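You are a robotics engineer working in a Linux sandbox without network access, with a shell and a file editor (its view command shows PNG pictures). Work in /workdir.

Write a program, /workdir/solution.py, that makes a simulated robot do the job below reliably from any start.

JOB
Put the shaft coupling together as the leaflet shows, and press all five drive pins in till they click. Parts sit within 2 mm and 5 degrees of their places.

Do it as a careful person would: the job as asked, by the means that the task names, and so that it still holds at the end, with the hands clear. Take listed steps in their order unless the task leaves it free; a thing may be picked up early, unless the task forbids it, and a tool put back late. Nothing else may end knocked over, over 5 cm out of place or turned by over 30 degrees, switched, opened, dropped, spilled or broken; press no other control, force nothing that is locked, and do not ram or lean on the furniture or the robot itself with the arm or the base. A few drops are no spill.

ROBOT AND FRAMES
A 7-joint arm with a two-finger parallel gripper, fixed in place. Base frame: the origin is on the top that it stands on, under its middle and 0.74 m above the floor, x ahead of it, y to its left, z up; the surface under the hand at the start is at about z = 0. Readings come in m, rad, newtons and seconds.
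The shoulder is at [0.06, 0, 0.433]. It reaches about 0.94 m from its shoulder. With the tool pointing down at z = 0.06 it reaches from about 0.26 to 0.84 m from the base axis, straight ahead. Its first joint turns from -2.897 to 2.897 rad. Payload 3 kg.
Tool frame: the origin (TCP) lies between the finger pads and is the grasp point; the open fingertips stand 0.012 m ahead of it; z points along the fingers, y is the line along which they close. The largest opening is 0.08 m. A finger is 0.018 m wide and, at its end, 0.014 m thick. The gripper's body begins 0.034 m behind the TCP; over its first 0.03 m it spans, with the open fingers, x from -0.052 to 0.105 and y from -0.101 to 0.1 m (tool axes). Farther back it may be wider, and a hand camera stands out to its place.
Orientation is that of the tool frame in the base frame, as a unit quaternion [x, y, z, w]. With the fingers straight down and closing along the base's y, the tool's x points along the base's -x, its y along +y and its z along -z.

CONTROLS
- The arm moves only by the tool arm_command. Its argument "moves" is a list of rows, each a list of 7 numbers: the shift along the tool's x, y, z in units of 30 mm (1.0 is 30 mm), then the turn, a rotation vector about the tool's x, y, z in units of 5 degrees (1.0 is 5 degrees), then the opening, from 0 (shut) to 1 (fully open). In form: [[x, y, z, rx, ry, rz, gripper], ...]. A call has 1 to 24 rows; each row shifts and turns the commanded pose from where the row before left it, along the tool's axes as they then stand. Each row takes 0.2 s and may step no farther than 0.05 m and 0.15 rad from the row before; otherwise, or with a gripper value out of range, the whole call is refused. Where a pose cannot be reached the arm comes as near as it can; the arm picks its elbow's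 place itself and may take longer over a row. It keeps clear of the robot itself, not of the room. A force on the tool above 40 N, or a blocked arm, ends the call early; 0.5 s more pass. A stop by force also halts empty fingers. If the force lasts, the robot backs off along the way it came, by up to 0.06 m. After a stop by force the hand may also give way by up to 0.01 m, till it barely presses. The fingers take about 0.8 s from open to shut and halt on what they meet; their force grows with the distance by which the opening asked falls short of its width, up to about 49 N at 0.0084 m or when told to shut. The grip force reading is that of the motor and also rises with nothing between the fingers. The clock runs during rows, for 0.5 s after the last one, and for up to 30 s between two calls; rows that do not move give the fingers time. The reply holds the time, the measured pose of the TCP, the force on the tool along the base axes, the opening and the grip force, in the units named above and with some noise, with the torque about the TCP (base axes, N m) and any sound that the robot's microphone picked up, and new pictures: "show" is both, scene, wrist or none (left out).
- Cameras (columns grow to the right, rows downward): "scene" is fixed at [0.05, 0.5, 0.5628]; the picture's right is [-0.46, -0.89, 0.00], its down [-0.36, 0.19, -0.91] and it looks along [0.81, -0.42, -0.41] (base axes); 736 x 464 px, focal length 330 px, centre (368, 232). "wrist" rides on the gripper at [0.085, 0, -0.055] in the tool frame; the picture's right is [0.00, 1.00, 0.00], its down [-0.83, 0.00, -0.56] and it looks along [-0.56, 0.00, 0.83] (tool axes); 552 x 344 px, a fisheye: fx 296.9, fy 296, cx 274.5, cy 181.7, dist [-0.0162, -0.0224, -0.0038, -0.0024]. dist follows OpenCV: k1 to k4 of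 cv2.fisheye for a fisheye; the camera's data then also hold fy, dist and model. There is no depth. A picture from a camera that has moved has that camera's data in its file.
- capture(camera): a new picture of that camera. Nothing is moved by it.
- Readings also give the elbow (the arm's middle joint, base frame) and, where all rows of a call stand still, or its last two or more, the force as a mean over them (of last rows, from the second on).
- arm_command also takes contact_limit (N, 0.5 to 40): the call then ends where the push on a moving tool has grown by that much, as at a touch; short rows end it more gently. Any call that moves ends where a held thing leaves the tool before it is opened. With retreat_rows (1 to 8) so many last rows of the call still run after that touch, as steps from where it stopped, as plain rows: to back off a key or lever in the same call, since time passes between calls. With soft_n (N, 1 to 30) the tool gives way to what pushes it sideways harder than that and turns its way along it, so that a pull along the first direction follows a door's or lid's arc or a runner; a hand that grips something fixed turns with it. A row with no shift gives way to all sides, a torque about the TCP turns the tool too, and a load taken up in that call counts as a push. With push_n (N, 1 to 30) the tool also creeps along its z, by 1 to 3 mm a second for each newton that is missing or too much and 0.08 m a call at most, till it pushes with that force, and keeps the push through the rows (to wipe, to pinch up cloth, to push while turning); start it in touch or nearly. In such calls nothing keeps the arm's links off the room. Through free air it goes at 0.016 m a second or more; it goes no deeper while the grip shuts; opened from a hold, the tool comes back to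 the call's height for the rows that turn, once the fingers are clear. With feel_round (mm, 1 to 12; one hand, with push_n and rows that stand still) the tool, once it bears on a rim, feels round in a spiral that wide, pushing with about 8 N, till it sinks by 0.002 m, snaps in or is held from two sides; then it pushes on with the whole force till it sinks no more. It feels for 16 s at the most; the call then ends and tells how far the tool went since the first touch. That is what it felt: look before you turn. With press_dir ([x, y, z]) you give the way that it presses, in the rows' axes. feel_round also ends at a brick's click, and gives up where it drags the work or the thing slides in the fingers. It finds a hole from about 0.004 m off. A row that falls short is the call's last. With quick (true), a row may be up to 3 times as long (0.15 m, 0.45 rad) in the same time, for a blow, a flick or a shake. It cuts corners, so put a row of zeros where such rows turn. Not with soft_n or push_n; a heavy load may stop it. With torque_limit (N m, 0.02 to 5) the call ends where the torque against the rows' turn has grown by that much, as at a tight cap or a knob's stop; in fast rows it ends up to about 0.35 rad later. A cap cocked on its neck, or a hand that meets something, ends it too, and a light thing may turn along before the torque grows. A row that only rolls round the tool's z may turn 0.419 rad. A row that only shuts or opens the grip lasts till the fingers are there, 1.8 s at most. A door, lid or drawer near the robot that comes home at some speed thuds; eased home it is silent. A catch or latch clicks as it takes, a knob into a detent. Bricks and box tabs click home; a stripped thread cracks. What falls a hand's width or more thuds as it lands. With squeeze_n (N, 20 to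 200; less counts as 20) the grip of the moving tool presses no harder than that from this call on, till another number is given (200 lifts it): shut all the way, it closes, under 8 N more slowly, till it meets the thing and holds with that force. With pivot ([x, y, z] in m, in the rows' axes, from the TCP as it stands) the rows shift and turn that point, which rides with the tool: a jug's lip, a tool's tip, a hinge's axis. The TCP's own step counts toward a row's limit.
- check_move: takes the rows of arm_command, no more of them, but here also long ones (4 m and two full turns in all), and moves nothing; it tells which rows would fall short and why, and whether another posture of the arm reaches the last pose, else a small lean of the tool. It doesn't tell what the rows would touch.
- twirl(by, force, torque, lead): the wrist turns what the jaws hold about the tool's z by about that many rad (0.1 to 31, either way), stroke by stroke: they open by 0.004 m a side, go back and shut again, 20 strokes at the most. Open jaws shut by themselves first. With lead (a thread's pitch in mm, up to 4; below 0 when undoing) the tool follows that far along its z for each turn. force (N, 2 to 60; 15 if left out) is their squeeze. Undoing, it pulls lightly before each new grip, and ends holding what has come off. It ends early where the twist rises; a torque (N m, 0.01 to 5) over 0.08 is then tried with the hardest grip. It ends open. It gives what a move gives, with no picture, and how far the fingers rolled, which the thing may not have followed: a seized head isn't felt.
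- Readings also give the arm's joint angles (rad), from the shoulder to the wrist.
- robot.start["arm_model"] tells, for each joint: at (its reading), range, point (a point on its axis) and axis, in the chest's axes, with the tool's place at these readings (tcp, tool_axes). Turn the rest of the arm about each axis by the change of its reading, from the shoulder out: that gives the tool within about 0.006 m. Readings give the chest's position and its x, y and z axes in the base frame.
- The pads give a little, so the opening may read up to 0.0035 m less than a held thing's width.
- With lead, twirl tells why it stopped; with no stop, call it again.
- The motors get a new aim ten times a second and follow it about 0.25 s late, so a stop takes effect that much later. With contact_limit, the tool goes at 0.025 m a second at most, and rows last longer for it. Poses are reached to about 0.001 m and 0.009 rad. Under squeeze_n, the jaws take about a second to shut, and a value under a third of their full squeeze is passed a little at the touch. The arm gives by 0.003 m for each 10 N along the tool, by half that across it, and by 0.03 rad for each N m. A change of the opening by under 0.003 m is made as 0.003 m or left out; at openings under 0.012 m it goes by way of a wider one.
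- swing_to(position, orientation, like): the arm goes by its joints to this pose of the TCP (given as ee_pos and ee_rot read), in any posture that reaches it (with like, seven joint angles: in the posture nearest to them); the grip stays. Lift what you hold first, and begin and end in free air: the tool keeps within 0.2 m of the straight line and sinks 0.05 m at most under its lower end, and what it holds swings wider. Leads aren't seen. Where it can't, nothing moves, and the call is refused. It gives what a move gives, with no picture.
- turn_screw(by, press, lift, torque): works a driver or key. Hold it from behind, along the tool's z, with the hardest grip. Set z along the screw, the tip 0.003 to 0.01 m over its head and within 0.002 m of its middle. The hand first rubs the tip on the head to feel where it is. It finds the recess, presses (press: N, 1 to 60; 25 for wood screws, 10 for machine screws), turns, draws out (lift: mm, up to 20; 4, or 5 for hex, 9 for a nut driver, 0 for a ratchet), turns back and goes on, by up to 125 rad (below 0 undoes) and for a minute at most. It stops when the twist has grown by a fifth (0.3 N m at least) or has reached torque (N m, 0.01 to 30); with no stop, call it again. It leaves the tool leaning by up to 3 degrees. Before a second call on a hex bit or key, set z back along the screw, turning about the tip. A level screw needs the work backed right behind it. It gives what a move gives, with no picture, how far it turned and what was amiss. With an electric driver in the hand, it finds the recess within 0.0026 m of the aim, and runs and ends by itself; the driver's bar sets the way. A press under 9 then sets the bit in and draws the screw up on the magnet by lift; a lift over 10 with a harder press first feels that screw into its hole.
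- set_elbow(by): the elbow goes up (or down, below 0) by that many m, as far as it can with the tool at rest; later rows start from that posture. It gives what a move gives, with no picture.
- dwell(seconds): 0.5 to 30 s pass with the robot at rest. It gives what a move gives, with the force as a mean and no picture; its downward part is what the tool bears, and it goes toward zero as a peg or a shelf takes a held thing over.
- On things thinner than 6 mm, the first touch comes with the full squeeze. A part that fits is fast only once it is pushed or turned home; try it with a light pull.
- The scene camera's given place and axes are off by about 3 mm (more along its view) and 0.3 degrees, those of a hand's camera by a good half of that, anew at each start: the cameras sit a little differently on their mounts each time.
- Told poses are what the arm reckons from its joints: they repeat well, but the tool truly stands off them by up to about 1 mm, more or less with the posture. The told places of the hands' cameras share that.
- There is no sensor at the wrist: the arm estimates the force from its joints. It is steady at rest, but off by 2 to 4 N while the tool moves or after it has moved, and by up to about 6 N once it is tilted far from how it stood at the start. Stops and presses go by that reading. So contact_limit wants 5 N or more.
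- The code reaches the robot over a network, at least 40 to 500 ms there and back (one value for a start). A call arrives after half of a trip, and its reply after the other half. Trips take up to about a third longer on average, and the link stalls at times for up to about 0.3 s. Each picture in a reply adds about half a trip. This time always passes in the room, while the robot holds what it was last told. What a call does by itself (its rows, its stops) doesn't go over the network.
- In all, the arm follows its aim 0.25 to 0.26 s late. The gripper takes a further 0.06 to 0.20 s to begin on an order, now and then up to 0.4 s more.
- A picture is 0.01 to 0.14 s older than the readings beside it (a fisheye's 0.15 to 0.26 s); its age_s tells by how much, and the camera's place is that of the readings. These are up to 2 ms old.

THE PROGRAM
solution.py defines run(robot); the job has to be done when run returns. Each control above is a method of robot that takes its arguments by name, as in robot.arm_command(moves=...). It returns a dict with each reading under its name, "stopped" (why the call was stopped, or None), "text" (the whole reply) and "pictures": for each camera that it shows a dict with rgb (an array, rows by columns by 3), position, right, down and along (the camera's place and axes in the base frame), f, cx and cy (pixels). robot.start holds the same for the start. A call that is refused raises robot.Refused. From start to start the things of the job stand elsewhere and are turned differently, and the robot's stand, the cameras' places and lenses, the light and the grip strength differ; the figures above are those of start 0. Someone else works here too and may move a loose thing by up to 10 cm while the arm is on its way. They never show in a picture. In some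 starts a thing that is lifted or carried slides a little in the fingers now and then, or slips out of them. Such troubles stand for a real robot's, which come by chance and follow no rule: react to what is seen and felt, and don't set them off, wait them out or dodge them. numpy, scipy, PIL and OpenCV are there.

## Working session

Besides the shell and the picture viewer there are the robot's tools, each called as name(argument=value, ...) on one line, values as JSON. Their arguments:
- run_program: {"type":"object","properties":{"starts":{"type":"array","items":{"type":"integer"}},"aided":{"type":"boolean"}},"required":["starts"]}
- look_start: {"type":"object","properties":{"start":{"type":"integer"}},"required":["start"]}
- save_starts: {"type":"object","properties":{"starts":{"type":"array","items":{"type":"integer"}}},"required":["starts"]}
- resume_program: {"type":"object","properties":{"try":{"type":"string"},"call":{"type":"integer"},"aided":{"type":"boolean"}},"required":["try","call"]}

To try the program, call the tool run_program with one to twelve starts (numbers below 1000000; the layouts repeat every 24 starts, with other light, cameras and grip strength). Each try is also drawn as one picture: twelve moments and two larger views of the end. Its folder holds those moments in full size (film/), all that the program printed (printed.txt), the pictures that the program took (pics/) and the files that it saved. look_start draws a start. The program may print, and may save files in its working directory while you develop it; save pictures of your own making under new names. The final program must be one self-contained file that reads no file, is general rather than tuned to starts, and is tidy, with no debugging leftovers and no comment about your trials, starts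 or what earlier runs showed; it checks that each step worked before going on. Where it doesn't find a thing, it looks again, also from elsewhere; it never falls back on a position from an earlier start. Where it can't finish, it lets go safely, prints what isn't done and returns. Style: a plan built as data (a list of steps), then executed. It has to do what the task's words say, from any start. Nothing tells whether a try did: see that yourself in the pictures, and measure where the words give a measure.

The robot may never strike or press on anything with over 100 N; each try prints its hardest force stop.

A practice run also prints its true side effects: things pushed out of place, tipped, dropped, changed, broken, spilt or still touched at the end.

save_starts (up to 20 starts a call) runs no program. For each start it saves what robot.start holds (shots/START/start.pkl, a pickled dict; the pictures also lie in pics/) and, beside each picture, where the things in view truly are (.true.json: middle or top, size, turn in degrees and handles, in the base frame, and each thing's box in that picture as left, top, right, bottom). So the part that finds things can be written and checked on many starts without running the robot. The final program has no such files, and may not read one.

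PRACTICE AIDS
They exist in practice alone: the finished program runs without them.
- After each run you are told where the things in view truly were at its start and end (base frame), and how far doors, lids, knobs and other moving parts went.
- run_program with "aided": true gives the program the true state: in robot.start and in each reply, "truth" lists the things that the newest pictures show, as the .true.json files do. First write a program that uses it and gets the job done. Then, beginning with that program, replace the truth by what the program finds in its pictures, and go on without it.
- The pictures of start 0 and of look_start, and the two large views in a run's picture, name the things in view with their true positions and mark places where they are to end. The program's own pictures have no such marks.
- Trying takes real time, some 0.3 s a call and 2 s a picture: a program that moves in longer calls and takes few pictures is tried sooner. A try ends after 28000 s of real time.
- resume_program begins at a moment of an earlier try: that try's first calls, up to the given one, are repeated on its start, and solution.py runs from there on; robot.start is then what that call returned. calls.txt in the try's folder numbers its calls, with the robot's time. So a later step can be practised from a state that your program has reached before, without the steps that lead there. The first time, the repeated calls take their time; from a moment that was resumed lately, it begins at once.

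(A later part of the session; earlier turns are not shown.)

```bash
cd /workdir; cat src/40_find.py src/50_arm.py
```

```text
# ---------------------------------------------------------------------------------------------
# Finding things: colour patterns, tried wherever their colour shows in pictures from high up
# ---------------------------------------------------------------------------------------------

@dataclass
class Pattern:
    kind: str
    colour: str             # class of the points inside
    inside: np.ndarray      # in the frame of the thing's spot
    border: str             # class that the points outside have ("+...") or lack ("-...")
    outside: np.ndarray
    yaws: np.ndarray
    spacing: float          # between the places tried
    needs: float            # least score
    rest: np.ndarray = field(default_factory=lambda: np.eye(4))   # the thing's pose on its spot

    @property
    def height(self):
        return self.inside[:, 2].mean()

    def raised(self, level):
        return replace(self, inside=self.inside + level * UP, outside=self.outside + level * UP,
                       rest=shift(z=level) @ self.rest)


def side_view(kind):
    """Points inside and around a lying part."""
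    shape, inside, outside = SHAPES[kind], [], []
    for radius, z0, z1, _ in shape.drums:
        heights = np.linspace(z0 + 0.002, z1 - 0.002, max(int((z1 - z0) / 0.004), 1))
        inside.append(lattice([0], np.array([-1, 0, 1]) * (radius - 0.0028), heights))
        outside.append(lattice([0], np.array([-1, 1]) * (radius + 0.0035), heights))
    outside.append(lattice([0], [-0.004, 0, 0.004], [-0.005, shape.length + 0.005]))
    return [apply(laid_down(kind), np.vstack(points)) for points in (inside, outside)]


def round_pattern(kind, colour, inside, outside, needs, spacing=0.004):
    border = "-grey" if colour in ("pale", "dull") else "-" + colour
    return Pattern(kind, colour, np.vstack(inside), border, outside, np.zeros(1), spacing, needs)


def lying_pattern(kind, colour, needs):
    inside, outside = side_view(kind)
    return Pattern(kind, colour, inside, "-" + colour, outside, np.arange(0, 360, 15) * DEG, 0.004, needs,
                   laid_down(kind))


def leaflet_pattern():
    def on_sheet(ys, heights):
        return np.array([[z * LEAFLET_RUN / LEAFLET_HEIGHT, y, z] for y in ys for z in heights])
    across, edge = np.linspace(-0.2, 0.2, 13), LEAFLET_HALF_WIDTH
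    inside = [on_sheet(across, [0.004, 0.01]), on_sheet([-edge + 0.005, edge - 0.005], np.linspace(0.01, 0.12, 8))]
    outside = [lattice([-0.004, -0.012], across, [0]), on_sheet([-edge - 0.006, edge + 0.006], np.linspace(0, 0.06, 8))]
    return Pattern("leaflet", "pale", np.vstack(inside), "+wood", np.vstack(outside), None, 0.012, 0.5)


PATTERNS = {
    "leaflet": leaflet_pattern(),
    "steel": round_pattern("steel", "dull", [ring(0.053, STEEL_TOP, 20), ring(0.025, STEEL_TOP, 10)],
                           ring(0.063, 0.040, 20), 0.5, 0.007),
    "alloy": round_pattern("alloy", "pale", [ring(0.052, FLANGE, 20), ring(0.030, FLANGE, 10)],
                           ring(0.061, 0.008, 20), 0.5, 0.007),
    "block": Pattern("block", "bore", np.vstack([ring(0.003, BLOCK_TOP, 4, centre=c) for c in BLOCK_HOLES]), "+wood",
                     np.vstack([ring(0.012, BLOCK_TOP, 6, centre=c) for c in BLOCK_HOLES]),
                     np.arange(0, 180, 3) * DEG, 0.004, 0.55),
    "plug": round_pattern("plug", "brass", [ring(0.017, 0.021, 12), ring(0.007, 0.036, 6)], ring(0.028, 0.02, 12), 0.6),
    "bush": round_pattern("bush", "orange", [ring(0.0085, 0.018, 12)], ring(0.018, 0.011, 12), 0.5, 0.003),
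    "pin": lying_pattern("pin", "black", 0.5),
    "lying plug": lying_pattern("plug", "brass", 0.6),
    "lying bush": lying_pattern("bush", "orange", 0.5),
}


class Search:
    """Finds things in a set of views; what has been found is blanked out for the later searches."""

    def __init__(self, views):
        self.views, self.masks = views, [view.clear.copy() for view in views]
        self.blank(STAND.skin(), 4)
        self.blank(np.vstack([ring(0.12, z, 12, centre=(0.05, 0.0)) for z in (0.1, 0.25)]), 4)

    def blank(self, points, margin=1):
        for view, mask in zip(self.views, self.masks):
            view.cover(mask, points, margin)

    def scores(self, pattern, spots):
        """For each (x, y, yaw): how well the pattern fits, near and steep views counting most."""
        points = apply(spot(*spots.T), np.vstack([pattern.inside, pattern.outside]))
        count = len(pattern.inside)
        match, weight = np.zeros(points.shape[:2]), np.zeros(points.shape[:2])
        for view, mask in zip(self.views, self.masks):
            steep = view.eye[2] / np.hypot(view.eye[2], np.linalg.norm(spots[:, :2] - view.eye[:2], axis=1))
            near = steep > 0.55
            if near.any():
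                pixels = view.project(points[near])
                seen = sample(mask, pixels) * steep[near, None] ** 6
                border = sample(view.classes[pattern.border[1:]], pixels[:, count:])
                match[near] += seen * np.hstack([sample(view.classes[pattern.colour], pixels[:, :count]),
                                                 border if pattern.border[0] == "+" else 1 - border])
                weight[near] += seen
        known = np.minimum(weight / 0.03, 1)
        agree = known * match / np.maximum(weight, 1e-9)
        inside, outside = [(agree[:, part].sum(1) + unseen * (1 - known[:, part]).sum(1)) / known[:, part].shape[1]
                           for part, unseen in ((slice(0, count), 0.3), (slice(count, None), 0.6))]
        return inside + outside - 1

    def seeds(self, pattern):
        """Places (x, y, yaw) worth trying."""
        found = []
        for view, mask in zip(self.views, self.masks):
            likely = (view.classes[pattern.colour] > 0.5) & (mask > 0)
            if pattern.yaws is None:
                likely &= cv2.dilate(view.classes["wood"], np.ones((5, 5))) > 0.5
            pixels = view.pixels[likely]
            places = view.on_plane(pixels, 0.0 if pattern.yaws is None else pattern.height)
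            yaws = np.zeros(len(pixels))
            if pattern.yaws is None:    # an edge towards the wood: it faces the way that the wood lies
                wood = cv2.GaussianBlur(view.classes["wood"], (0, 0), 5)
                slope = np.stack(np.gradient(wood)[::-1], -1)[likely]
                slope /= np.linalg.norm(slope, axis=1, keepdims=True) + 1e-9
                yaws = heading(view.on_plane(pixels + slope[:, ::-1] * [1, -1], 0.0) - places) + np.pi / 2
                yaws += np.pi * (np.cos(yaws - heading(view.on_plane(pixels - slope, 0.0) - places)) < 0)
            near = np.linalg.norm(places[:, :2] - view.eye[:2], axis=1) < 1.3 * view.eye[2]
            found.append(np.column_stack([places[:, :2], yaws])[near])
        found = np.vstack(found)
        if pattern.kind in ("steel", "alloy", "bush", "plug") and len(found):    # their middles are hollow
            radius = np.linalg.norm(pattern.inside[:, :2], axis=1).min()
            found = np.vstack([found[::3] + offset for offset in ring(radius, 0, 4)] + [found])
        found = found[np.unique(np.round(found[:, :2] / pattern.spacing), axis=0, return_index=True)[1]]
        if pattern.yaws is None:
            return found
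        return (found[:, None] + lattice([0], [0], pattern.yaws)).reshape(-1, 3)

    def climb(self, pattern, place):
        size = np.linalg.norm(pattern.inside[:, :2], axis=1).max()
        turning = pattern.yaws is None or len(pattern.yaws) > 1
        steps = lattice([0, -1, 1], [0, -1, 1], [0, -1 / size, 1 / size] if turning else [0])
        for stride in pattern.spacing * np.array([1, 1, 0.5, 0.5, 0.5, 0.25, 0.25, 0.12, 0.12]):
            scores = self.scores(pattern, place + steps * stride)
            place = place + steps[scores.argmax()] * stride
        return scores.max(), place

    def find(self, pattern, most, allowed=lambda places: np.ones(len(places), bool)):
        """Up to so many finds, the best first, as (score, pose)."""
        seeds = self.seeds(pattern)
        seeds = seeds[allowed(seeds[:, :2])]
        finds = []
        while len(seeds) and len(finds) < most:
            scores = np.concatenate([self.scores(pattern, seeds[i:i + 4000]) for i in range(0, len(seeds), 4000)])
            order = np.argsort(-scores)[:(scores > pattern.needs - 0.35).sum()][:4000]
            if not len(order):
                break
            seeds = seeds[order]
            score, place = max((self.climb(pattern, seed) for seed in seeds[:5]), key=lambda found: found[0])
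            if score < pattern.needs:
                break
            pose = spot(*place) @ pattern.rest
            self.blank(apply(pose, LEAFLET_SKIN if pattern.kind == "leaflet" else SHAPES[pattern.kind].skin()))
            finds.append((score, pose))
            seeds = seeds[np.linalg.norm(seeds[:, :2] - place[:2], axis=1) > 0.011]
        return finds

    def seen_as_wood(self, points):
        """For each point: whether a view sees wood behind it, and whether any view sees it at all."""
        wood, seen = np.zeros(points.shape[:-1], bool), np.zeros(points.shape[:-1], bool)
        for view, mask in zip(self.views, self.masks):
            pixels = view.project(points)
            steep = np.linalg.norm(points[..., :2] - view.eye[:2], axis=-1) < 1.7 * (view.eye[2] - points[..., 2])
            here = steep & (sample(mask, pixels) > 0.99)
            wood |= here & (sample(view.classes["wood"], pixels) > 0.5)
            seen |= here
        return wood, seen


CELL, MAP_REACH = 0.005, 1.15
FLOOR_GRID = lattice(*[np.arange(-MAP_REACH, MAP_REACH, CELL)] * 2, [0]).reshape(round(2 * MAP_REACH / CELL), -1, 3)


def map_lookup(grid, places):
    index = np.clip(np.round((places + MAP_REACH) / CELL).astype(int), 0, len(grid) - 1)
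    return grid[index[..., 0], index[..., 1]]


def bench_map(search):
    """For each cell of the map, how far it lies inside the bench's edge."""
    wood = cv2.morphologyEx(search.seen_as_wood(FLOOR_GRID)[0].astype(np.uint8), cv2.MORPH_OPEN, np.ones((9, 9)))
    contours = cv2.findContours(wood, cv2.RETR_EXTERNAL, cv2.CHAIN_APPROX_SIMPLE)[0]
    if not contours:
        raise Setback("no bench top in sight")
    bench = np.zeros_like(wood)
    cv2.fillConvexPoly(bench, cv2.convexHull(max(contours, key=cv2.contourArea)), 1)
    return cv2.distanceTransform(bench, cv2.DIST_L2, 5) * CELL


def clutter(search, inland):
    """Whatever else stands on the bench, as posts (x, y, height): each ends where wood shows behind it."""
    wood, seen = search.seen_as_wood(FLOOR_GRID)
    covered = cv2.morphologyEx((seen & ~wood & (inland > 0.015)).astype(np.uint8), cv2.MORPH_OPEN, np.ones((2, 2)))
    cells = FLOOR_GRID[covered > 0]
    if not len(cells):
        return np.zeros((0, 3))
    levels = np.arange(0.015, 0.26, 0.015)
    free = search.seen_as_wood(cells[:, None] + lattice([0], [0], levels))[0]
    cells[:, 2] = np.where(free.any(1), levels[free.argmax(1)], levels[-1])
    cells = cells[np.argsort(-cells[:, 2])]
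    return cells[np.unique(np.round(cells[:, :2] / 0.02), axis=0, return_index=True)[1]]


# ---------------------------------------------------------------------------------------------
# The arm
# ---------------------------------------------------------------------------------------------

FULL_OPENING = 0.08


def pointing(tilt):
    """The tool pointing down with its camera towards +x, then leaning so that the camera rises by tilt."""
    return turn(0, np.pi) @ turn(1, tilt)


def finger_drop(tilt):
    """How far the lowest corner of a finger is below the TCP."""
    return 0.012 * np.cos(tilt) + 0.009 * np.abs(np.sin(tilt))


def gap(pose, other):
    """Distance and angle between poses."""
    cosine = ((pose[..., :3, :3] * other[..., :3, :3]).sum((-1, -2)) - 1) / 2
    return np.linalg.norm(pose[..., :3, 3] - other[..., :3, 3], axis=-1), np.arccos(np.clip(cosine, -1, 1))


class Kinematics:
    """Forward and inverse kinematics for stacks of postures."""

    def __init__(self, start):
        model, chest, origin = start["arm_model"], np.array(start["chest axes"]), np.array(start["chest position"])
        self.zero, self.limits = np.array(model["at"]), np.array(model["range"])
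        self.points, axes = np.array(model["point"]) @ chest + origin, np.array(model["axis"]) @ chest
        self.axes = axes / np.linalg.norm(axes, axis=1, keepdims=True)
        self.tool = shift(*(np.array(model["tcp"]) @ chest + origin))
        self.tool[:3, :3] = Rotation.from_matrix((np.array(model["tool_axes"]) @ chest).T).as_matrix()

    def forward(self, joints):
        """Tool poses, and for each joint a point on its axis and the axis."""
        turned, moved = np.tile(np.eye(3), (len(joints), 1, 1)), np.zeros((len(joints), 3))
        points, axes = [], []
        for point, axis, angle in zip(self.points, self.axes, (joints - self.zero).T):
            points.append(turned @ point + moved)
            axes.append(turned @ axis)
            cross, angle = np.cross(np.eye(3), axis), angle[:, None, None]
            turned = turned @ (np.eye(3) + np.sin(angle) * cross + (1 - np.cos(angle)) * (cross @ cross))
            moved = points[-1] - turned @ point
        motion = shift(*moved.T)
        motion[:, :3, :3] = turned
        return motion @ self.tool, np.stack(points, 1), np.stack(axes, 1)

    def slack(self, joints):
        return np.minimum(joints - self.limits[:, 0], self.limits[:, 1] - joints)

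    def solve(self, goals, joints, relax=0):
        """Postures near the given ones that reach the goals, and whether they do.

        For the first relax rounds the elbow is drawn upright and the joints away from their limits.
        """
        for index in range(relax + 10):
            tools, points, axes = self.forward(joints)
            spin = Rotation.from_matrix(goals[:, :3, :3] @ np.swapaxes(tools[:, :3, :3], 1, 2)).as_rotvec()
            error = np.hstack([goals[:, :3, 3] - tools[:, :3, 3], 0.3 * spin])
            columns = np.concatenate([np.cross(axes, tools[:, None, :3, 3] - points), 0.3 * axes], -1)
            jacobian, wish = np.swapaxes(columns, 1, 2), np.zeros_like(joints)
            if index < relax:
                wish = np.sign(self.limits.mean(1) - joints) * np.maximum(0.45 - self.slack(joints), 0)
                wish[:, 2] -= 0.4 * joints[:, 2]
            rest = error[..., None] - jacobian @ wish[..., None]
            step = wish + (columns @ np.linalg.solve(jacobian @ columns + 3e-4 * np.eye(6), rest))[..., 0]
            step *= 0.4 / np.maximum(np.abs(step).max(1, keepdims=True), 0.4)
            joints = np.clip(joints + step, self.limits[:, 0] + 0.12, self.limits[:, 1] - 0.12)
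        return joints, np.linalg.norm(error, axis=1) < 5e-4

    def guesses(self, goals):
        """A few postures per goal to start solving from, which differ in the roll of the forearm."""
        joints = np.tile([0.0, 0.4, 0.0, 1.9, 0.0, 0.9, 0.0], (len(goals), 5, 1))
        joints[..., 0] = heading(goals[:, :3, 3] - 0.2 * goals[:, :3, 2] - self.points[0])[:, None]
        joints[..., 4] = [0.0, -1.1, 1.1, -2.2, 2.2]
        joints, goals = joints.reshape(-1, 7), np.repeat(goals, 5, 0)
        left = inverse(self.forward(joints)[0]) @ goals
        roll, middle = np.arctan2(left[:, 1, 0] - left[:, 0, 1], left[:, 0, 0] + left[:, 1, 1]), self.limits[6].mean()
        joints[:, 6] = middle + wrap(roll * np.sign(self.axes[6] @ self.tool[:3, 2]) - middle)
        return joints, goals


class Arm:
    """The robot's controls, in terms of tool poses."""

    def __init__(self, robot):
        self.robot, self.reading = robot, robot.start
        self.jaws = min(self.opening / FULL_OPENING, 1.0)

    @property
    def tool(self):
        pose = shift(*self.reading["ee_pos"])
        pose[:3, :3] = Rotation.from_quat(self.reading["ee_rot"]).as_matrix()
        return pose

    @property
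    def joints(self):
        return np.array(self.reading["joint angles"])

    @property
    def opening(self):
        return self.reading["opening"]

    def call(self, control, **arguments):
        """Use a control; returns why it stopped early, if it did."""
        try:
            self.reading = getattr(self.robot, control)(**arguments)
        except self.robot.Refused as refusal:
            raise Setback(f"{control} was refused: {refusal}") from None
        return self.reading["stopped"]

    def rows(self, goal, stride):
        """Rows along the straight line from the measured pose to the goal."""
        change = inverse(self.tool) @ goal
        spin = Rotation.from_matrix(change[:3, :3]).as_rotvec()
        count = int(max(np.linalg.norm(change[:3, 3]) / stride, np.linalg.norm(spin) / 0.1)) + 1
        steps = Rotation.from_rotvec(-np.outer(np.arange(count), spin) / count).apply(change[:3, 3] / count)
        return [[*(step / 0.03).tolist(), *(spin / count / (5 * DEG)).tolist(), self.jaws] for step in steps]

    def move(self, goal, stride=0.015, **options):
        """Go straight to the goal; returns why it stopped early, if it did."""
        rows = self.rows(goal, stride)
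        for first in range(0, len(rows), 24):
            if self.call("arm_command", moves=rows[first:first + 24], **options):
                break
        return self.reading["stopped"]

    def glide(self, goal, **options):
        """Go straight to the goal through what should be free air."""
        if self.move(goal, **options):
            raise Setback(f"the arm was stopped: {self.reading['stopped']}")

    def swing(self, goal, joints):
        orientation = Rotation.from_matrix(goal[:3, :3]).as_quat()
        if self.call("swing_to", position=goal[:3, 3].tolist(), orientation=orientation.tolist(), like=joints.tolist()):
            raise Setback(f"the arm was stopped: {self.reading['stopped']}")

    def rest(self, rows=1, **options):
        self.call("arm_command", moves=[[0.0] * 6 + [self.jaws]] * rows, **options)

    def set_jaws(self, opening):
        if abs(opening - self.jaws * FULL_OPENING) > 0.001:
            self.jaws = opening / FULL_OPENING
            self.rest(3)

    def picture(self):
        self.rest(show="wrist")
        return self.reading["pictures"]["wrist"]
```

```bash
cd /workdir; cat src/60_plan.py; cat dev/debug.py dev/common.py dev/summ.py dev/tune.py dev/t_grip.py
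```

```text
# ---------------------------------------------------------------------------------------------
# The map of the bench, and the room that the arm has on it
# ---------------------------------------------------------------------------------------------

def spheres(centres, radius):
    centres = np.reshape(centres, (-1, 3))
    return np.column_stack([centres, np.full(len(centres), radius)])


def finger_spheres(opening):
    finger = np.vstack([lattice([-0.009, 0, 0.009], [0.0, 0.007, 0.014], [0.012, 0.001]),
                        lattice([-0.011, 0.011], [0.002, 0.014, 0.026], [-0.011, -0.024])]) + [0, opening / 2, 0]
    return spheres(np.vstack([finger, finger * [1, -1, 1]]), 0.0015)


HAND_SPHERES = np.vstack([
    spheres(lattice([-0.018, 0.018], np.linspace(-0.093, 0.093, 11), [-0.044, -0.067, -0.09]), 0.015),
    spheres(lattice([-0.042], [-0.025, 0, 0.025], [-0.055, -0.08]), 0.015),
    spheres([0.05, 0, -0.07], 0.028), spheres([0.085, 0, -0.058], 0.036),
    spheres(lattice([0], [-0.05, 0, 0.05], [-0.125]), 0.052), spheres(lattice([0], [0], [-0.17, -0.22]), 0.06)])
ROBOT_BODY = [(shift(), STAND),
              (shift(0.06), Shape(drums=[(0.085, 0.1, 0.3, None), (0.13, 0.3, 0.5, None)])),
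              (shift(-0.16, 0.19), Shape(drums=[(0.03, 0.0, 0.7, None)]))]


def overhang(*excesses):
    """Signed distance to a block, from the amounts by which points exceed it in perpendicular directions."""
    return np.sqrt(sum(np.maximum(e, 0) ** 2 for e in excesses)) + np.minimum(np.maximum.reduce(excesses), 0)


def distance_to(shape, points):
    x, y, z = np.moveaxis(points, -1, 0)
    aside = np.hypot(x, y)
    parts = [overhang(aside - radius, np.maximum(z0 - z, z - z1)) for radius, z0, z1, _ in shape.drums]
    parts += [overhang(*np.moveaxis(np.maximum(low - points, points - high), -1, 0)) for low, high in shape.boxes]
    return np.minimum.reduce(parts)


def distance_to_leaflet(points):
    x, y, z = np.moveaxis(points, -1, 0)
    front, back = np.arctan2(LEAFLET_RUN, LEAFLET_HEIGHT), np.arctan2(LEAFLET_DEPTH - LEAFLET_RUN, LEAFLET_HEIGHT)
    section = np.maximum.reduce([z * np.sin(front) - x * np.cos(front), z - LEAFLET_HEIGHT,
                                 z * np.sin(back) + (x - LEAFLET_DEPTH) * np.cos(back)])
    return overhang(section, np.abs(y) - LEAFLET_HALF_WIDTH) - 0.003


class Bench:
    """What is known to be on the bench."""

    def __init__(self):
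        self.things, self.leaflet, self.posts, self.inland = [], None, np.zeros((0, 3)), None

    def all(self, kind):
        return [thing for thing in self.things if thing.kind == kind]

    def but(self, thing):
        return [other for other in self.things if other is not thing]

    def riders(self, thing):
        """The thing and all that it carries."""
        return [thing] + [rider for other in self.things if other.host is thing for rider in self.riders(other)]

    def relocate(self, thing, pose):
        """Note a thing's new pose; what it rests on and what it carries have moved with it."""
        motion = pose @ inverse(thing.pose)
        while thing.host is not None:
            thing = thing.host
        for rider in self.riders(thing):
            rider.pose = motion @ rider.pose

    def distance(self, points, skip=None):
        """From each point to the nearest thing other than the bench top; exact up to 0.15."""
        flat = points.reshape(-1, 3)
        nearest = np.full(len(flat), 0.15)
        for pose, shape in ROBOT_BODY:
            nearest = np.minimum(nearest, distance_to(shape, flat - pose[:3, 3]))
        if self.leaflet is not None:
            nearest = np.minimum(nearest, distance_to_leaflet(apply(inverse(self.leaflet), flat)))
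        for thing in self.but(skip):
            near = np.abs(flat - thing.middle).max(1) < (0.29 if thing.kind == "block" else 0.21)
            local = apply(inverse(thing.pose), flat[near])
            nearest[near] = np.minimum(nearest[near], distance_to(thing.shape, local))
        for x, y, height in self.posts:
            near = (np.abs(flat[:, 0] - x) < 0.16) & (np.abs(flat[:, 1] - y) < 0.16)
            aside = np.hypot(flat[near, 0] - x, flat[near, 1] - y)
            nearest[near] = np.minimum(nearest[near], overhang(aside - 0.015, flat[near, 2] - height))
        return nearest.reshape(points.shape[:-1])

    def room(self, tools, body, skip=None):
        """For each tool pose, how far a body of spheres that rides on it stays off things and off the bench top."""
        centres = apply(tools, body[..., :3])
        return (self.distance(centres, skip) - body[..., 3]).min(-1), (centres[..., 2] - body[..., 3]).min(-1)

    def free_spots(self, near, count):
        """Roomy places (x, y) in easy reach, those near the given point first."""
        places = np.vstack([ring(radius, 0.01, 72, centre=(0.06, 0)) for radius in np.arange(0.40, 0.67, 0.04)])
        places = places[(map_lookup(self.inland, places[:, :2]) > 0.10) & (np.abs(heading(places) - 0.4) < 1.4)]
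        room = self.distance(places)
        merit = np.where(room > 0.05, np.minimum(room, 0.13) - 0.08 * np.linalg.norm(places - near, axis=1), -np.inf)
        chosen = []
        while len(chosen) < count and merit.max(initial=-np.inf) > -np.inf:
            chosen.append(places[merit.argmax()])
            merit[np.linalg.norm(places - chosen[-1], axis=1) < 0.09] = -np.inf
        return [place[:2] for place in chosen]


# ---------------------------------------------------------------------------------------------
# Planning grips, postures and ways
# ---------------------------------------------------------------------------------------------

@dataclass
class Handling:
    count: int
    width: float        # between the pads
    finger_z: float     # lowest point of the fingers above a standing part's origin
    grip_z: float       # where along its axis a lying part is gripped
    aside: float = 0.0  # how far the held part is kept to the side so that the camera sees past it


HANDLING = {"bush": Handling(5, 0.022, 0.011, 0.022), "plug": Handling(1, 0.028, 0.025, 0.040),
            "alloy": Handling(1, 0.046, 0.021, 0.0, aside=0.05), "pin": Handling(5, 0.018, 0.030, 0.0375)}
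FREE_LIFT = 0.014   # straight up, beyond the mouth of a hole
HOVER = 0.045       # and from there back along the tool
PIN_LOOSE, PIN_HOME = 0.0020, -0.0195    # height of a pin's tip in the alloy half's frame
TILTS = np.array([0, 15, -15, 30, -25, 45]) * DEG
SPINS = turn(2, np.arange(0, 360, 15) * DEG)


@dataclass(eq=False)
class Slot:
    """A place for a part: a hole or spigot of a host, or a spot on the bench."""
    local: np.ndarray   # the part's pose there, in the host's frame
    host: Thing = None
    hole: int = None
    depth: float = 0.0  # the way from the mouth to the seat

    @property
    def pose(self):
        return self.local if self.host is None else self.host.pose @ self.local

    @property
    def lying(self):
        return self.local[2, 2] < 0.7


@dataclass
class Stance:
    """A tool pose to work at, reached by way of a hovering pose and one straight above it."""
    work: np.ndarray
    lift: float
    joints: np.ndarray  # when hovering
    cost: float
    index: int          # among the poses that were rated

    @property
    def hover(self):
        return hovering(self.work, self.lift)


@dataclass
class Grip:
    pose: np.ndarray    # of the tool, in the thing's frame
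    width: float        # of the thing between the pads
    play: float = 0.010  # by which the open jaws are wider than that

    @property
    def opening(self):
        return self.width + self.play


@dataclass
class Transfer:
    thing: Thing
    grip: Grip
    pick: Stance
    slot: Slot
    spin: np.ndarray    # of the thing about its axis, in the slot
    place: Stance
    cost: float


def hovering(work, lift, aside=0.0):
    return shift(z=lift) @ work @ shift(-aside, 0, -HOVER)


def entry(slot, grip):
    """How far the part can be led into the slot before the fingers come too near to the host."""
    return np.clip(apply(grip.pose, finger_spheres(0.02)[:, :3])[:, 2].min() - 0.0025, 0.0, slot.depth)


def release_pose(slot, spin, grip):
    return shift(z=slot.depth - entry(slot, grip)) @ slot.pose @ spin @ grip.pose


def load_spheres(thing, grip):
    return spheres(apply(inverse(grip.pose), thing.shape.skin()), 0.002)


def lying_grip(thing, station, yaw, tilt, aside=0.0, roll=0.0):
    """The tool's pose in a lying thing's frame, over a station on its axis, with the fingers just off the bench."""
    x, y = (thing.pose[i, 3] + station * thing.pose[i, 2] for i in (0, 1))
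    height = thing.pose[2, 3] - thing.shape.lying_z + 0.0018 + finger_drop(tilt) + 0.024 * np.abs(roll)
    return inverse(thing.pose) @ spot(x, y, thing.yaw + yaw, height) @ shift(aside) @ turn(0, roll) @ pointing(tilt)


def standing_grips(thing):
    """Grips with which the thing can be stood up, as (cost, grip)."""
    handling = HANDLING[thing.kind]
    if thing.lying:
        return [(cost, Grip(lying_grip(thing, handling.grip_z, np.pi, tilt * DEG), handling.width))
                for cost, tilt in ((0.0, 45), (0.5, 35))]
    return [(lean_cost(tilt), Grip(shift(z=handling.finger_z + finger_drop(tilt)) @ pointing(tilt), handling.width))
            for tilt in TILTS]


def shifting_holds(thing):
    """Families of grips that only take a lying thing out of a tight corner, as (width, costs, tool poses)."""
    shape, handling = thing.shape, HANDLING[thing.kind]
    holds = [(0.0, handling.width, [min(handling.grip_z, shape.length - 0.005)], 0.0, [0.0], [0, 8, -8])]
    if thing.kind == "pin":
        holds.append((0.3, 2 * shape.drums[0][0], [0.019, 0.008], 0.0, [0.0], [0, 8, -8]))
    if thing.kind != "plug":
        holds.append((0.4, shape.length, [shape.length / 2], np.pi / 2, [0.0, 0.004, -0.004, 0.0075, -0.0075], [0]))
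    for cost, width, stations, yaw, asides, rolls in holds:
        station, aside, roll, skew, flip, tilt = np.array(list(product(
            stations, asides, np.multiply(rolls, DEG), np.array([0, 12, -12]) * DEG, (0.0, np.pi),
            np.arange(-22.5, 46, 7.5) * DEG))).T
        yield (width, cost + lean_cost(tilt) + 50 * np.abs(aside) + 5 * np.abs(roll) + 3 * np.abs(skew),
               lying_grip(thing, station, yaw + flip + skew, tilt, aside, roll))


def lean_cost(tilt):
    return np.maximum(1.2 * tilt, -1.8 * tilt)


class Planner:
    def __init__(self, bench, arm):
        self.bench, self.arm, self.kinematics = bench, arm, Kinematics(arm.reading)
        self.barred = []    # tool poses that the robot turned out not to reach

    def forearm_room(self, joints):
        _, points, axes = self.kinematics.forward(joints)
        wrist, elbow = points[:, 5], points[:, 3]
        along = [wrist + share * (elbow - wrist) for share in (0.0, 0.25, 0.5, 0.75)]
        centres = np.stack([centre + side * 0.045 * axes[:, 5] for centre in along for side in (-1, 1)], 1)
        return np.minimum(self.bench.distance(centres), centres[..., 2]).min(1) - 0.07

    def postures(self, works, hovers):
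        """The best posture at each hovering pose from which the work pose is in reach, and its cost."""
        guesses, goals = self.kinematics.guesses(works)
        low, reached = self.kinematics.solve(goals, guesses, relax=24)
        high, cost = low.copy(), np.full(len(low), np.inf)
        if reached.any():
            high[reached], followed = self.kinematics.solve(np.repeat(hovers, 5, 0)[reached], low[reached])
            both = np.stack([low[reached], high[reached]])
            room = self.forearm_room(both.reshape(-1, 7)).reshape(2, -1).min(0)
            strain = (3 * np.maximum(0.45 - self.kinematics.slack(both), 0).sum(-1) + 0.7 * np.abs(both[..., 2])
                      + 0.2 * np.abs(both[..., 4]) + 3 * np.maximum(1.0 - both[..., 3], 0)).max(0)
            smooth = followed & (np.abs(both[0] - both[1]).max(1) < 0.7) & (both[..., 3].min(0) > 0.6)
            cost[reached] = np.where(smooth & (room > 0), strain + ramp(room, 0.04, 0.0), np.inf)
        best = cost.reshape(-1, 5).argmin(1) + 5 * np.arange(len(works))
        return high[best], cost[best]

    def stances(self, works, lift, opening, skip=None, load=None, aside=0.0, extra=0.0):
        """Those of the work poses that can be reached without touching anything, the best first."""
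        lifted = shift(z=lift) @ works
        fingers = self.bench.room(np.stack([works, lifted]), finger_spheres(opening), skip)[0].min(0)
        clear = fingers > -0.001
        for pose in self.barred:
            distance, angle = gap(works, pose)
            clear &= (distance > 0.01) | (angle > 12 * DEG)
        kept = np.flatnonzero(clear)
        cost = (extra + 1.5 * ramp(fingers, 0.007, -0.001) ** 2)[kept]
        path = np.stack([works, lifted, hovering(works, lift), hovering(works, lift, aside)][:4 if aside else 3])[:, kept]
        hand, height = (room.min(0) for room in self.bench.room(path, HAND_SPHERES, skip))
        cost = np.where((hand > 0) & (height > 0.002), cost + 1.5 * ramp(hand, 0.025, 0.0), np.inf)
        if load is not None:
            cost[self.bench.room(path[2:], load, skip)[0].min(0) < 0] = np.inf
        order = np.argsort(cost)[:min((cost < np.inf).sum(), 120)]
        if not len(order):
            return []
        joints, strain = self.postures(path[0, order], path[2, order])
        stances = [Stance(works[index], lift, posture, total, index)
                   for index, posture, total in zip(kept[order], joints, cost[order] + strain) if total < np.inf]
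        return sorted(stances, key=lambda stance: stance.cost)

    def shifting_grips(self, thing):
        """The few best grips for taking a lying thing to another spot, as (cost, grip)."""
        rated = []
        for (tight, play), (width, costs, poses) in product(((0.0, 0.010), (0.7, 0.005)), shifting_holds(thing)):
            if not rated or min(rated, key=lambda option: option[0])[0] > tight + costs.min() + 0.4:
                stances = self.stances(thing.pose @ poses, FREE_LIFT, width + play, thing, extra=costs + tight)
                rated += [(s.cost, costs[s.index] + tight, Grip(poses[s.index], width, play)) for s in stances[:3]]
        return [option[1:] for option in sorted(rated, key=lambda option: option[0])[:3]]

    def picks(self, thing, grip):
        """Stances for taking the thing with this grip, from any side if it stands."""
        works = thing.pose @ (SPINS[:1] if thing.lying else SPINS) @ grip.pose
        lift = FREE_LIFT + (thing.slot.depth if thing.slot else 0.0)
        return self.stances(works, lift, grip.opening, thing, load_spheres(thing, grip))

    def places(self, thing, grip, slots):
        """Stances for setting the thing, so gripped, into slots of one kind, as (stance, slot, spin)."""
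        options, way_in = list(product(slots, SPINS[:1] if slots[0].lying else SPINS)), entry(slots[0], grip)
        works = shift(z=slots[0].depth - way_in) @ np.array([slot.pose @ spin for slot, spin in options]) @ grip.pose
< truncated lines 308-374 >
            outward = np.append(tool[:2, 3] - self.kinematics.points[0, :2], 0)
            inward = outward * np.clip(0.52 / np.linalg.norm(outward) - 1, -0.2, 0.8)
            offsets = np.array([rise * UP + pull * inward for rise in (0.06, 0.13, 0.21, 0.30) for pull in (0, 1)])
            vias, reached = self.kinematics.solve(shift(*offsets.T) @ tool, np.tile(joints, (len(offsets), 1)), 6)
            return [(0.0, [])] + [(0.1 + np.linalg.norm(offset), [via]) for offset, via, ok in
                                  zip(offsets, vias, reached) if ok and self.way_is_clear(joints, via, load, skip, margin)]

        start = self.arm.joints
        for margin in (0.025, 0.012, 0.003):
            if self.way_is_clear(start, end, load, skip, margin):
                return [end]
            pairs = sorted(product(raised(start, margin), raised(end, margin)), key=lambda pair: pair[0][0] + pair[1][0])
            for (_, out), (_, back) in pairs[1:]:
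                if self.way_is_clear((out or [start])[0], (back or [end])[0], load, skip, margin):
                    return out + back + [end]
        raise Setback("no clear way there")


# ===== development tracing (not part of the final program) =====
import pickle as _pk, time as _time, traceback as _tb
np.set_printoptions(precision=2, suppress=True, linewidth=200)
_T0 = _time.time(); _LOG = []; _JOB = []; _NV = [0]
_KIND = {'steel': 'steel', 'alloy': 'alloy', 'centr': 'plug', 'buffe': 'bush', 'drive': 'pin', 'pin b': 'block'}
_OUT = open('trace.txt', 'w')
def _say(*a):
    print(f"[{_JOB[0].arm.reading['time']:.0f}]", *a, file=_OUT, flush=True)
def _tilt(T): return np.degrees(np.arcsin(np.clip(T[2, 0], -1, 1)))
_fit0 = fit
def fit(thing, views, others, doubt, axes=np.eye(3), search=None, mount_error=None):
    pose, sup = _fit0(thing, views, others, doubt, axes, search, mount_error)
    t = Thing(thing.kind, pose); tr = ''
    c = [x for x in getattr(views[-1], 'truth', None) or [] if _KIND.get(x['name'][:5]) == thing.kind]
    if c:
        x = min(c, key=lambda x: np.linalg.norm(t.middle - x['centre'])); tr = f"TRUE-ERR {(t.middle - x['centre']) * 1000}"
        if thing.kind in ('steel', 'alloy'): tr += f" yaw {wrap(t.yaw - x['yaw'] * DEG) / DEG:.1f}"
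    import sys; who = sys._getframe(1).f_code.co_name
    rv = Rotation.from_matrix(pose[:3, :3] @ thing.pose[:3, :3].T).as_rotvec() @ axes / DEG
    _say(f"  {who} {thing.kind} v{views[-1].number} sup {sup:.2f} d {(t.middle - thing.middle) @ axes * 1000} r {rv}", tr, '' if mount_error is None else f'mount {mount_error[:3] * 1000} {mount_error[3:] / DEG}')
    _LOG.append(('fit', who, thing.kind, thing.pose.copy(), [v.number for v in views], [(o.kind, o.pose.copy(), o is thing.host) for o in others], list(doubt), axes, search, pose.copy(), sup))
    return pose, sup
_pic0 = Arm.picture
def _picture(self):
    p = _pic0(self); _NV[0] += 1; p['number'] = _NV[0]; p['truth'] = self.reading.get('truth')
    q = dict(p); q['rgb'] = cv2.imencode('.png', p['rgb'])[1]
    _LOG.append(('pic', _NV[0], q, self.tool, self.opening, _JOB[0].wood, _JOB[0].mount_error.copy())); return p
Arm.picture = _picture
_view0 = View.__init__
def _view(self, picture, *a):
    _view0(self, picture, *a); self.number = picture['number']; self.truth = picture['truth']
View.__init__ = _view
_call0 = Arm.call
def _call(self, control, **k):
    r = _call0(self, control, **k); rd = self.reading
    odd = [l for l in rd['text'].split('\n') if 'heard' in l or 'reach' in l or 'short' in l]
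    if r or odd: _say('   ', control, 'STOP' if r else '', (r or '').replace('the force on the tool changed by as much as was asked','TOUCH').split('; the commanded')[0], odd, 'F', rd['ft_force'], 'at', np.array(rd['ee_pos']) * 1000)
    if control == 'swing_to' and np.abs(self.joints - k['like']).max() > 0.15: _say('    swing posture', np.array(k['like']), '->', self.joints)
    return r
Arm.call = _call
def _wrap(cls, name, before=None, after=None):
    f = getattr(cls, name)
    def g(self, *a, **k):
        if before: before(self, *a, **k)
        t0 = _time.process_time()
        try: r = f(self, *a, **k)
        except Setback as e:
            if not getattr(e, 'told', 0): _say('!! SETBACK in', name, e); e.told = 1
            raise
        if after: after(self, r, _time.process_time() - t0, *a, **k)
        return r
    setattr(cls, name, g)
_init0 = Job.__init__
def _init(self, robot): _init0(self, robot); _JOB[:] = [self]; _LOG.append(('start', {k: v for k, v in robot.start.items() if k != 'pictures'}))
Job.__init__ = _init
def _mapped(s, r, dt, *a):
    _say(f'map {dt:.0f}s', ' '.join(f'{t.kind}{"L" * int(t.lying)}({t.middle[0]:.3f},{t.middle[1]:.3f})' for t in s.bench.things if not t.slot), 'posts', len(s.bench.posts), 'leaflet', s.bench.leaflet is not None)
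    _LOG.append(('map', [(t.kind, t.pose.copy()) for t in s.bench.things], s.bench.leaflet, s.bench.posts, s.bench.inland.astype(np.float16)))
_wrap(Job, 'read_map', after=_mapped)
_wrap(Planner, 'next_transfer', after=lambda s, t, dt, *a: t and _say(f'PLAN w{t.grip.width * 1000:.0f} {t.thing.kind} at {t.thing.middle * 1000} -> {t.slot.host.kind + str(t.slot.hole) if t.slot.host else "bench"} cost {t.cost:.1f} ({t.pick.cost:.1f},{t.place.cost:.1f}) tilts {_tilt(t.pick.work):.0f},{_tilt(t.place.work):.0f} q {t.pick.joints} {t.place.joints} {dt:.1f}s'))
_wrap(Planner, 'way', after=lambda s, w, dt, *a: len(w) > 1 and _say('   vias', len(w) - 1, f'{dt:.1f}s'))
_wrap(Job, 'insert', after=lambda s, r, dt, work, way_in, o: _say('  insert', r, f'way {way_in * 1000:.1f} off', (s.arm.tool - work)[:3, 3] * 1000, 'F', s.arm.reading['ft_force']))
_wrap(Job, 'pick', after=lambda s, r, dt, t: _say('  pick', r, s.arm.opening))
_wrap(Job, 'push_down', after=lambda s, r, dt, *a: _say('  push', f'{r[0] * 1000:.1f}', r[1]))
for _n in ('seat', 'press', 'survey', 'study_steel', 'recover', 'move_clear'): _wrap(Job, _n)
_run0 = run
def run(robot):
    try: _run0(robot)
    except Exception: _say(_tb.format_exc()); print(_tb.format_exc()[-600:])
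    finally:
        _say('END cpu', round(_time.process_time()), 'real', round(_time.time() - _T0)); _pk.dump(_LOG, open('log.pkl', 'wb'))
import sys; sys.path.insert(0,'/workdir/dev')
from load import *
import numpy as np, cv2
np.set_printoptions(precision=2,suppress=True,linewidth=200)
NAMES={'leaflet':'shaft','steel':'steel','alloy':'alloy','block':'pin b','plug':'centr','bush':'buffe','pin':'drive'}
KIND={v:k for k,v in NAMES.items()}
def campose(p):
    C=np.eye(4); C[:3,3]=p['position']; u,_,v=np.linalg.svd(np.array([p['right'],p['down'],p['along']]).T); C[:3,:3]=u@v; return C
def mount(st):
    from scipy.spatial.transform import Rotation
    T=np.eye(4); T[:3,3]=st['ee_pos']; T[:3,:3]=Rotation.from_quat(st['ee_rot']).as_matrix()
    return np.linalg.inv(T)@campose(st['pictures']['wrist'])
def overlay(m,view,things,others=(),scale=3,box=None,col=(0,255,0)):
    im=cv2.resize(view.rgb[...,::-1].copy(),None,fx=scale,fy=scale,interpolation=cv2.INTER_CUBIC); allp=[]
    for t in things:
        e=m.Edges(view,t,[o for o in others if o is not t],3); allp.append(e.pixels)
        for p in e.pixels: cv2.circle(im,tuple(np.round((p+.5)*scale-.5).astype(int).tolist()),0,col,-1)
    if box:
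        c=(np.vstack(allp).mean(0)*scale).astype(int) if len(np.vstack(allp)) else np.array(im.shape[1::-1])//2
        x=np.clip(c[0]-box//2,0,im.shape[1]-box); y=np.clip(c[1]-box//2,0,im.shape[0]-box); im=im[y:y+box,x:x+box]
    return im
def sheet(ims,n,name='pics/a.png'):
    ims=list(ims)
    while len(ims)%n: ims.append(ims[0]*0)
    cv2.imwrite('/workdir/'+name,np.vstack([np.hstack(ims[i:i+n]) for i in range(0,len(ims),n)]))
class FakeRobot:
    class Refused(Exception): pass
def load_job(m,s):
    st,things,leaf,posts,inland=pickle.load(open(f'/tmp/map{s}.pkl','rb')); r=FakeRobot(); r.start=st; j=m.Job(r); b=j.bench
    b.things=[m.Thing(k,p) for k,p in things]; b.leaflet,b.posts,b.inland=leaf,posts,inland; j.steel=b.all('steel')[0]; return j
def draw_map(m,things,leaf,posts,S=520,label=''):
    im=np.full((int(1.0*S),int(1.25*S),3),255,np.uint8); px=lambda p:(int((0.8-p[1])*S),int((1.0-p[0])*S))
    col={'pin':(0,0,0),'bush':(0,100,255),'plug':(0,180,200),'block':(60,140,60),'steel':(90,90,90),'alloy':(190,190,190)}
    for k,pose in things:
        sh=m.SHAPES[k]
        for part in [m.Shape(drums=[d]) for d in sh.drums] or [sh]:
            cv2.fillConvexPoly(im,cv2.convexHull(np.array([px(p) for p in m.apply(pose,part.skin())])),col[k])
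    if leaf is not None: cv2.polylines(im,[cv2.convexHull(np.array([px(p) for p in m.apply(leaf,m.LEAFLET_SKIN)]))],True,(255,0,0))
    for c in posts: cv2.circle(im,px(c),int(.015*S),(0,255-int(c[2]*1000),255),1)
    cv2.polylines(im,[cv2.convexHull(np.array([px(p) for p in m.STAND.skin()]))],True,(0,0,0)); cv2.putText(im,label,(5,20),0,.7,(0,0,0)); im[0]=im[:,0]=0
    return im
class Log:
    def __init__(s,m,run):
        s.m=m; s.L=pickle.load(open(glob.glob(f'/workdir/runs/{run}*/log.pkl')[-1],'rb')); s.pics={e[1]:e for e in s.L if e[0]=='pic'}; s.fits=[e for e in s.L if e[0]=='fit']
        last=s.pics[max(s.pics)]; s.wood,s.mount=last[5],last[6]; s.cache={}
    def view(s,n):
        if n not in s.cache:
            e=s.pics[n]; p=dict(e[2]); p['rgb']=cv2.imdecode(p['rgb'],1); v=s.m.View(p,e[3],e[4],s.wood if e[5] is None else e[5],s.mount); v.truth=p['truth']; s.cache[n]=v
        return s.cache[n]
    def case(s,f,pose=None):
        m=s.m; others=[m.Thing(k,p) for k,p,h in f[5]]; host=[o for o,x in zip(others,f[5]) if x[2]]
        return m.Thing(f[2],f[3] if pose is None else pose,m.Slot(np.eye(4),host[0]) if host else None),[s.view(n) for n in f[4]],others
    def find(s,who,n,kind=None): return [f for f in s.fits if f[1]==who and f[4][-1]==n and kind in(None,f[2])]
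def dots(m,view,things,others,scale,box,cols=((0,255,0),(255,0,255))):
    im=cv2.resize(np.clip(view.rgb[...,::-1]*(110/np.median(view.rgb[...,1])),0,255).astype(np.uint8),None,fx=scale,fy=scale,interpolation=cv2.INTER_CUBIC); allp=[]
    for t,col in zip(things,cols):
        e=m.Edges(view,t,others,3); allp.append(e.pixels)
        for p in e.pixels: cv2.circle(im,tuple(np.round((p+.5)*scale-.5).astype(int).tolist()),1,col,-1)
    a=np.vstack(allp); c=((a.max(0)+a.min(0))/2*scale).astype(int) if len(a) else np.array(im.shape[1::-1])//2
    x=np.clip(c[0]-box//2,0,im.shape[1]-box); y=np.clip(c[1]-box//2,0,im.shape[0]-box); return im[y:y+box,x:x+box]
"""python dev/summ.py 010 [starts] : one line per try + oddities"""
import sys,glob,re
for d in sorted(glob.glob(f'/workdir/runs/{sys.argv[1]}_*')):
    if sys.argv[2:] and d.split('start')[-1] not in sys.argv[2:]: continue
    L=open(d+'/trace.txt').read().split('\n'); seq=''; odd=[]; grips=[]
    for l in L:
        l=re.sub(' +',' ',l)
        if 'PLAN' in l: k=l.split()[3]; seq+=' '+{'bush':'b','plug':'g','alloy':'a','pin':'p'}[k]+('>B'+l.split()[2][1:] if '-> bench' in l else '')
        elif 'TOUCH' in l: seq+='.'
        elif 'pick False' in l: seq+='?'
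        elif 'insert False' in l: seq+='X'
        elif 'push' in l: seq+='!' if 'True' in l else '~'
        elif 'SETBACK' in l: seq+=' ##'; odd.append(l[:150])
        elif 'snap' in l and 'STOP' not in l: pass
        elif any(w in l for w in('STOP','heard','reach','short','posture','Error','Traceback')): odd.append(l[:210])
        elif 'measure_grip' in l:
            grips.append(l)
            if len(grips)%2==0:
                a,b=[float(x.split('sup ')[1][:4]) for x in grips[-2:]]
                if a<.72 or b>a+.2: odd.append(grips[-2][:130]+' || '+grips[-1].split('sup')[1][:100])
        elif 'sup ' in l and float(l.split('sup ')[1][:4])<.55 and 'block' not in l: odd.append(l[:130])
    print(d.split('/')[-1],seq,L[-2])
    for o in odd[:14]: print('    ',o)
from common import *
m=module('70'); kind=sys.argv[1]; logs=[Log(m,r) for r in sys.argv[2:]]; BC=m.BOLT_CIRCLE; S=m.SHAPES[kind]
P={'bush':dict(R=11,H=20,c=1,r=6.2,dz=0),'plug':dict(R=14.2,H=40,c=1.3,Rc=20.7,t=4,cc=.6),'alloy':dict(R=56,F=12,c=.7,Rh=23.5,H=38,ch=.7,rb=14.8,rh=6.7),
   'steel':dict(R=56,z0=26,c=.7,rb=14.8,rp=11.8),'pin':dict(R=5.8,L=43,c=1.3,Rh=9,h=11,c1=.4,c2=.7)}[kind]
def setp(p):
    g={k:v/1000 for k,v in p.items()}
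    if kind=='bush': S.drums=[(g['R'],0,g['H'],(g['c'],g['c']))]; S.holes=[(0,0,g['H']-g['dz'],g['r'],1),(0,0,g['dz'],g['r'],-1)]
    if kind=='plug': a=(g['H']-g['t'])/2; S.drums=[(g['R'],0,a,(g['c'],0)),(g['Rc'],a,a+g['t'],(g['cc'],g['cc'])),(g['R'],a+g['t'],g['H'],(0,g['c']))]
    if kind=='alloy': S.drums=[(g['R'],0,g['F'],(g['c'],g['c'])),(g['Rh'],g['F'],g['H'],(0,g['ch']))]; S.holes=[(0,0,g['H'],g['rb'],1)]+[(x,y,g['F'],g['rh'],1) for x,y in BC]
    if kind=='steel': S.drums=[(.03,0,g['z0'],(0,0)),(g['R'],g['z0'],.046,(g['c'],g['c']))]; S.holes=[(0,0,.046,g['rb'],1)]+[(x,y,.046,g['rp'],1) for x,y in BC]
    if kind=='pin': S.drums=[(g['R'],0,g['L']-g['h'],(g['c'],0)),(g['Rh'],g['L']-g['h'],g['L'],(g['c1'],g['c2']))]
cases=[]
for L in logs:
    seen=set()
    for f in L.fits:
        if f[2]!=kind or f[1] not in('fit_level','measure_grip') or f[10]<.55 or f[4][0] in seen: continue
        seen.add(f[4][0]); pose=f[9].copy() if f[1]=='fit_level' else f[3].copy(); d=np.array(f[6],float)
        if f[1]=='fit_level': d[2]=.0002; pose[2,3]=S.lying_z if pose[2,2]<.7 else round(pose[2,3]/.05)*.05
        else: d[[0,2,4]]=.0005,.0005,.004
        cases.append((*L.case(f,pose),d,f[7]))
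cases=[cases[i] for i in np.unique(np.linspace(0,len(cases)-1,24).astype(int))]
def cost(p):
    setp(p); tot=[]
    for t,v,o,d,ax in cases:
        pose,_=m.fit(t,v,o,d,ax); e=m.Edges(v[0],m.Thing(kind,pose,t.slot),o,4); off,w=e.nearest(1.5); tot.append(np.sum(w*np.exp(-off**2/(2*.6**2)))/max(w.sum(),1e-9))
    return -np.mean(tot)
best=cost(P); print(kind,len(cases),round(best,3))
for step in(.4,.4,.2,.1):
    for k in P:
        for sg in(1,-1):
            moved=False
            for _ in range(2):
                q=dict(P); q[k]=round(q[k]+sg*step,2)
                if k[0]=='c' and q[k]<.1: break
                c=cost(q)
                if c<best-.002: best,P,moved=c,q,True
                else: break
            if moved: break
print(kind,round(best,3),P)
from common import *
m=module('70'); DEG=m.DEG
for r in sys.argv[1:]:
    L=Log(m,r); seen=set()
    for f in L.fits:
        if f[1]!='measure_grip' or f[4][0] in seen: continue
        seen.add(f[4][0]); t,v,o=L.case(f); ax=f[7]; tw=2*DEG*(t.kind=='alloy'); out=f'{t.kind:5} v{f[4][0]:<3}'
        for d,s in [([0.0007, 0.0004, 0.001, 0, 0.7 * DEG, tw],None),([0.004, 0.0004, 0.004, 0, 5 * DEG, tw],[0.008, 0, 0.008, 0, 15 * DEG, tw])]:
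            pose,sup=m.fit(t,v,[],d,ax,search=s); rv=m.Rotation.from_matrix(pose[:3,:3]@t.pose[:3,:3].T).as_rotvec()@ax/DEG
            out+=f' | {sup:.2f} tip {(pose-t.pose)[:3,3]@ax*1000} ry {rv[1]:.1f}'
        print(out)
```

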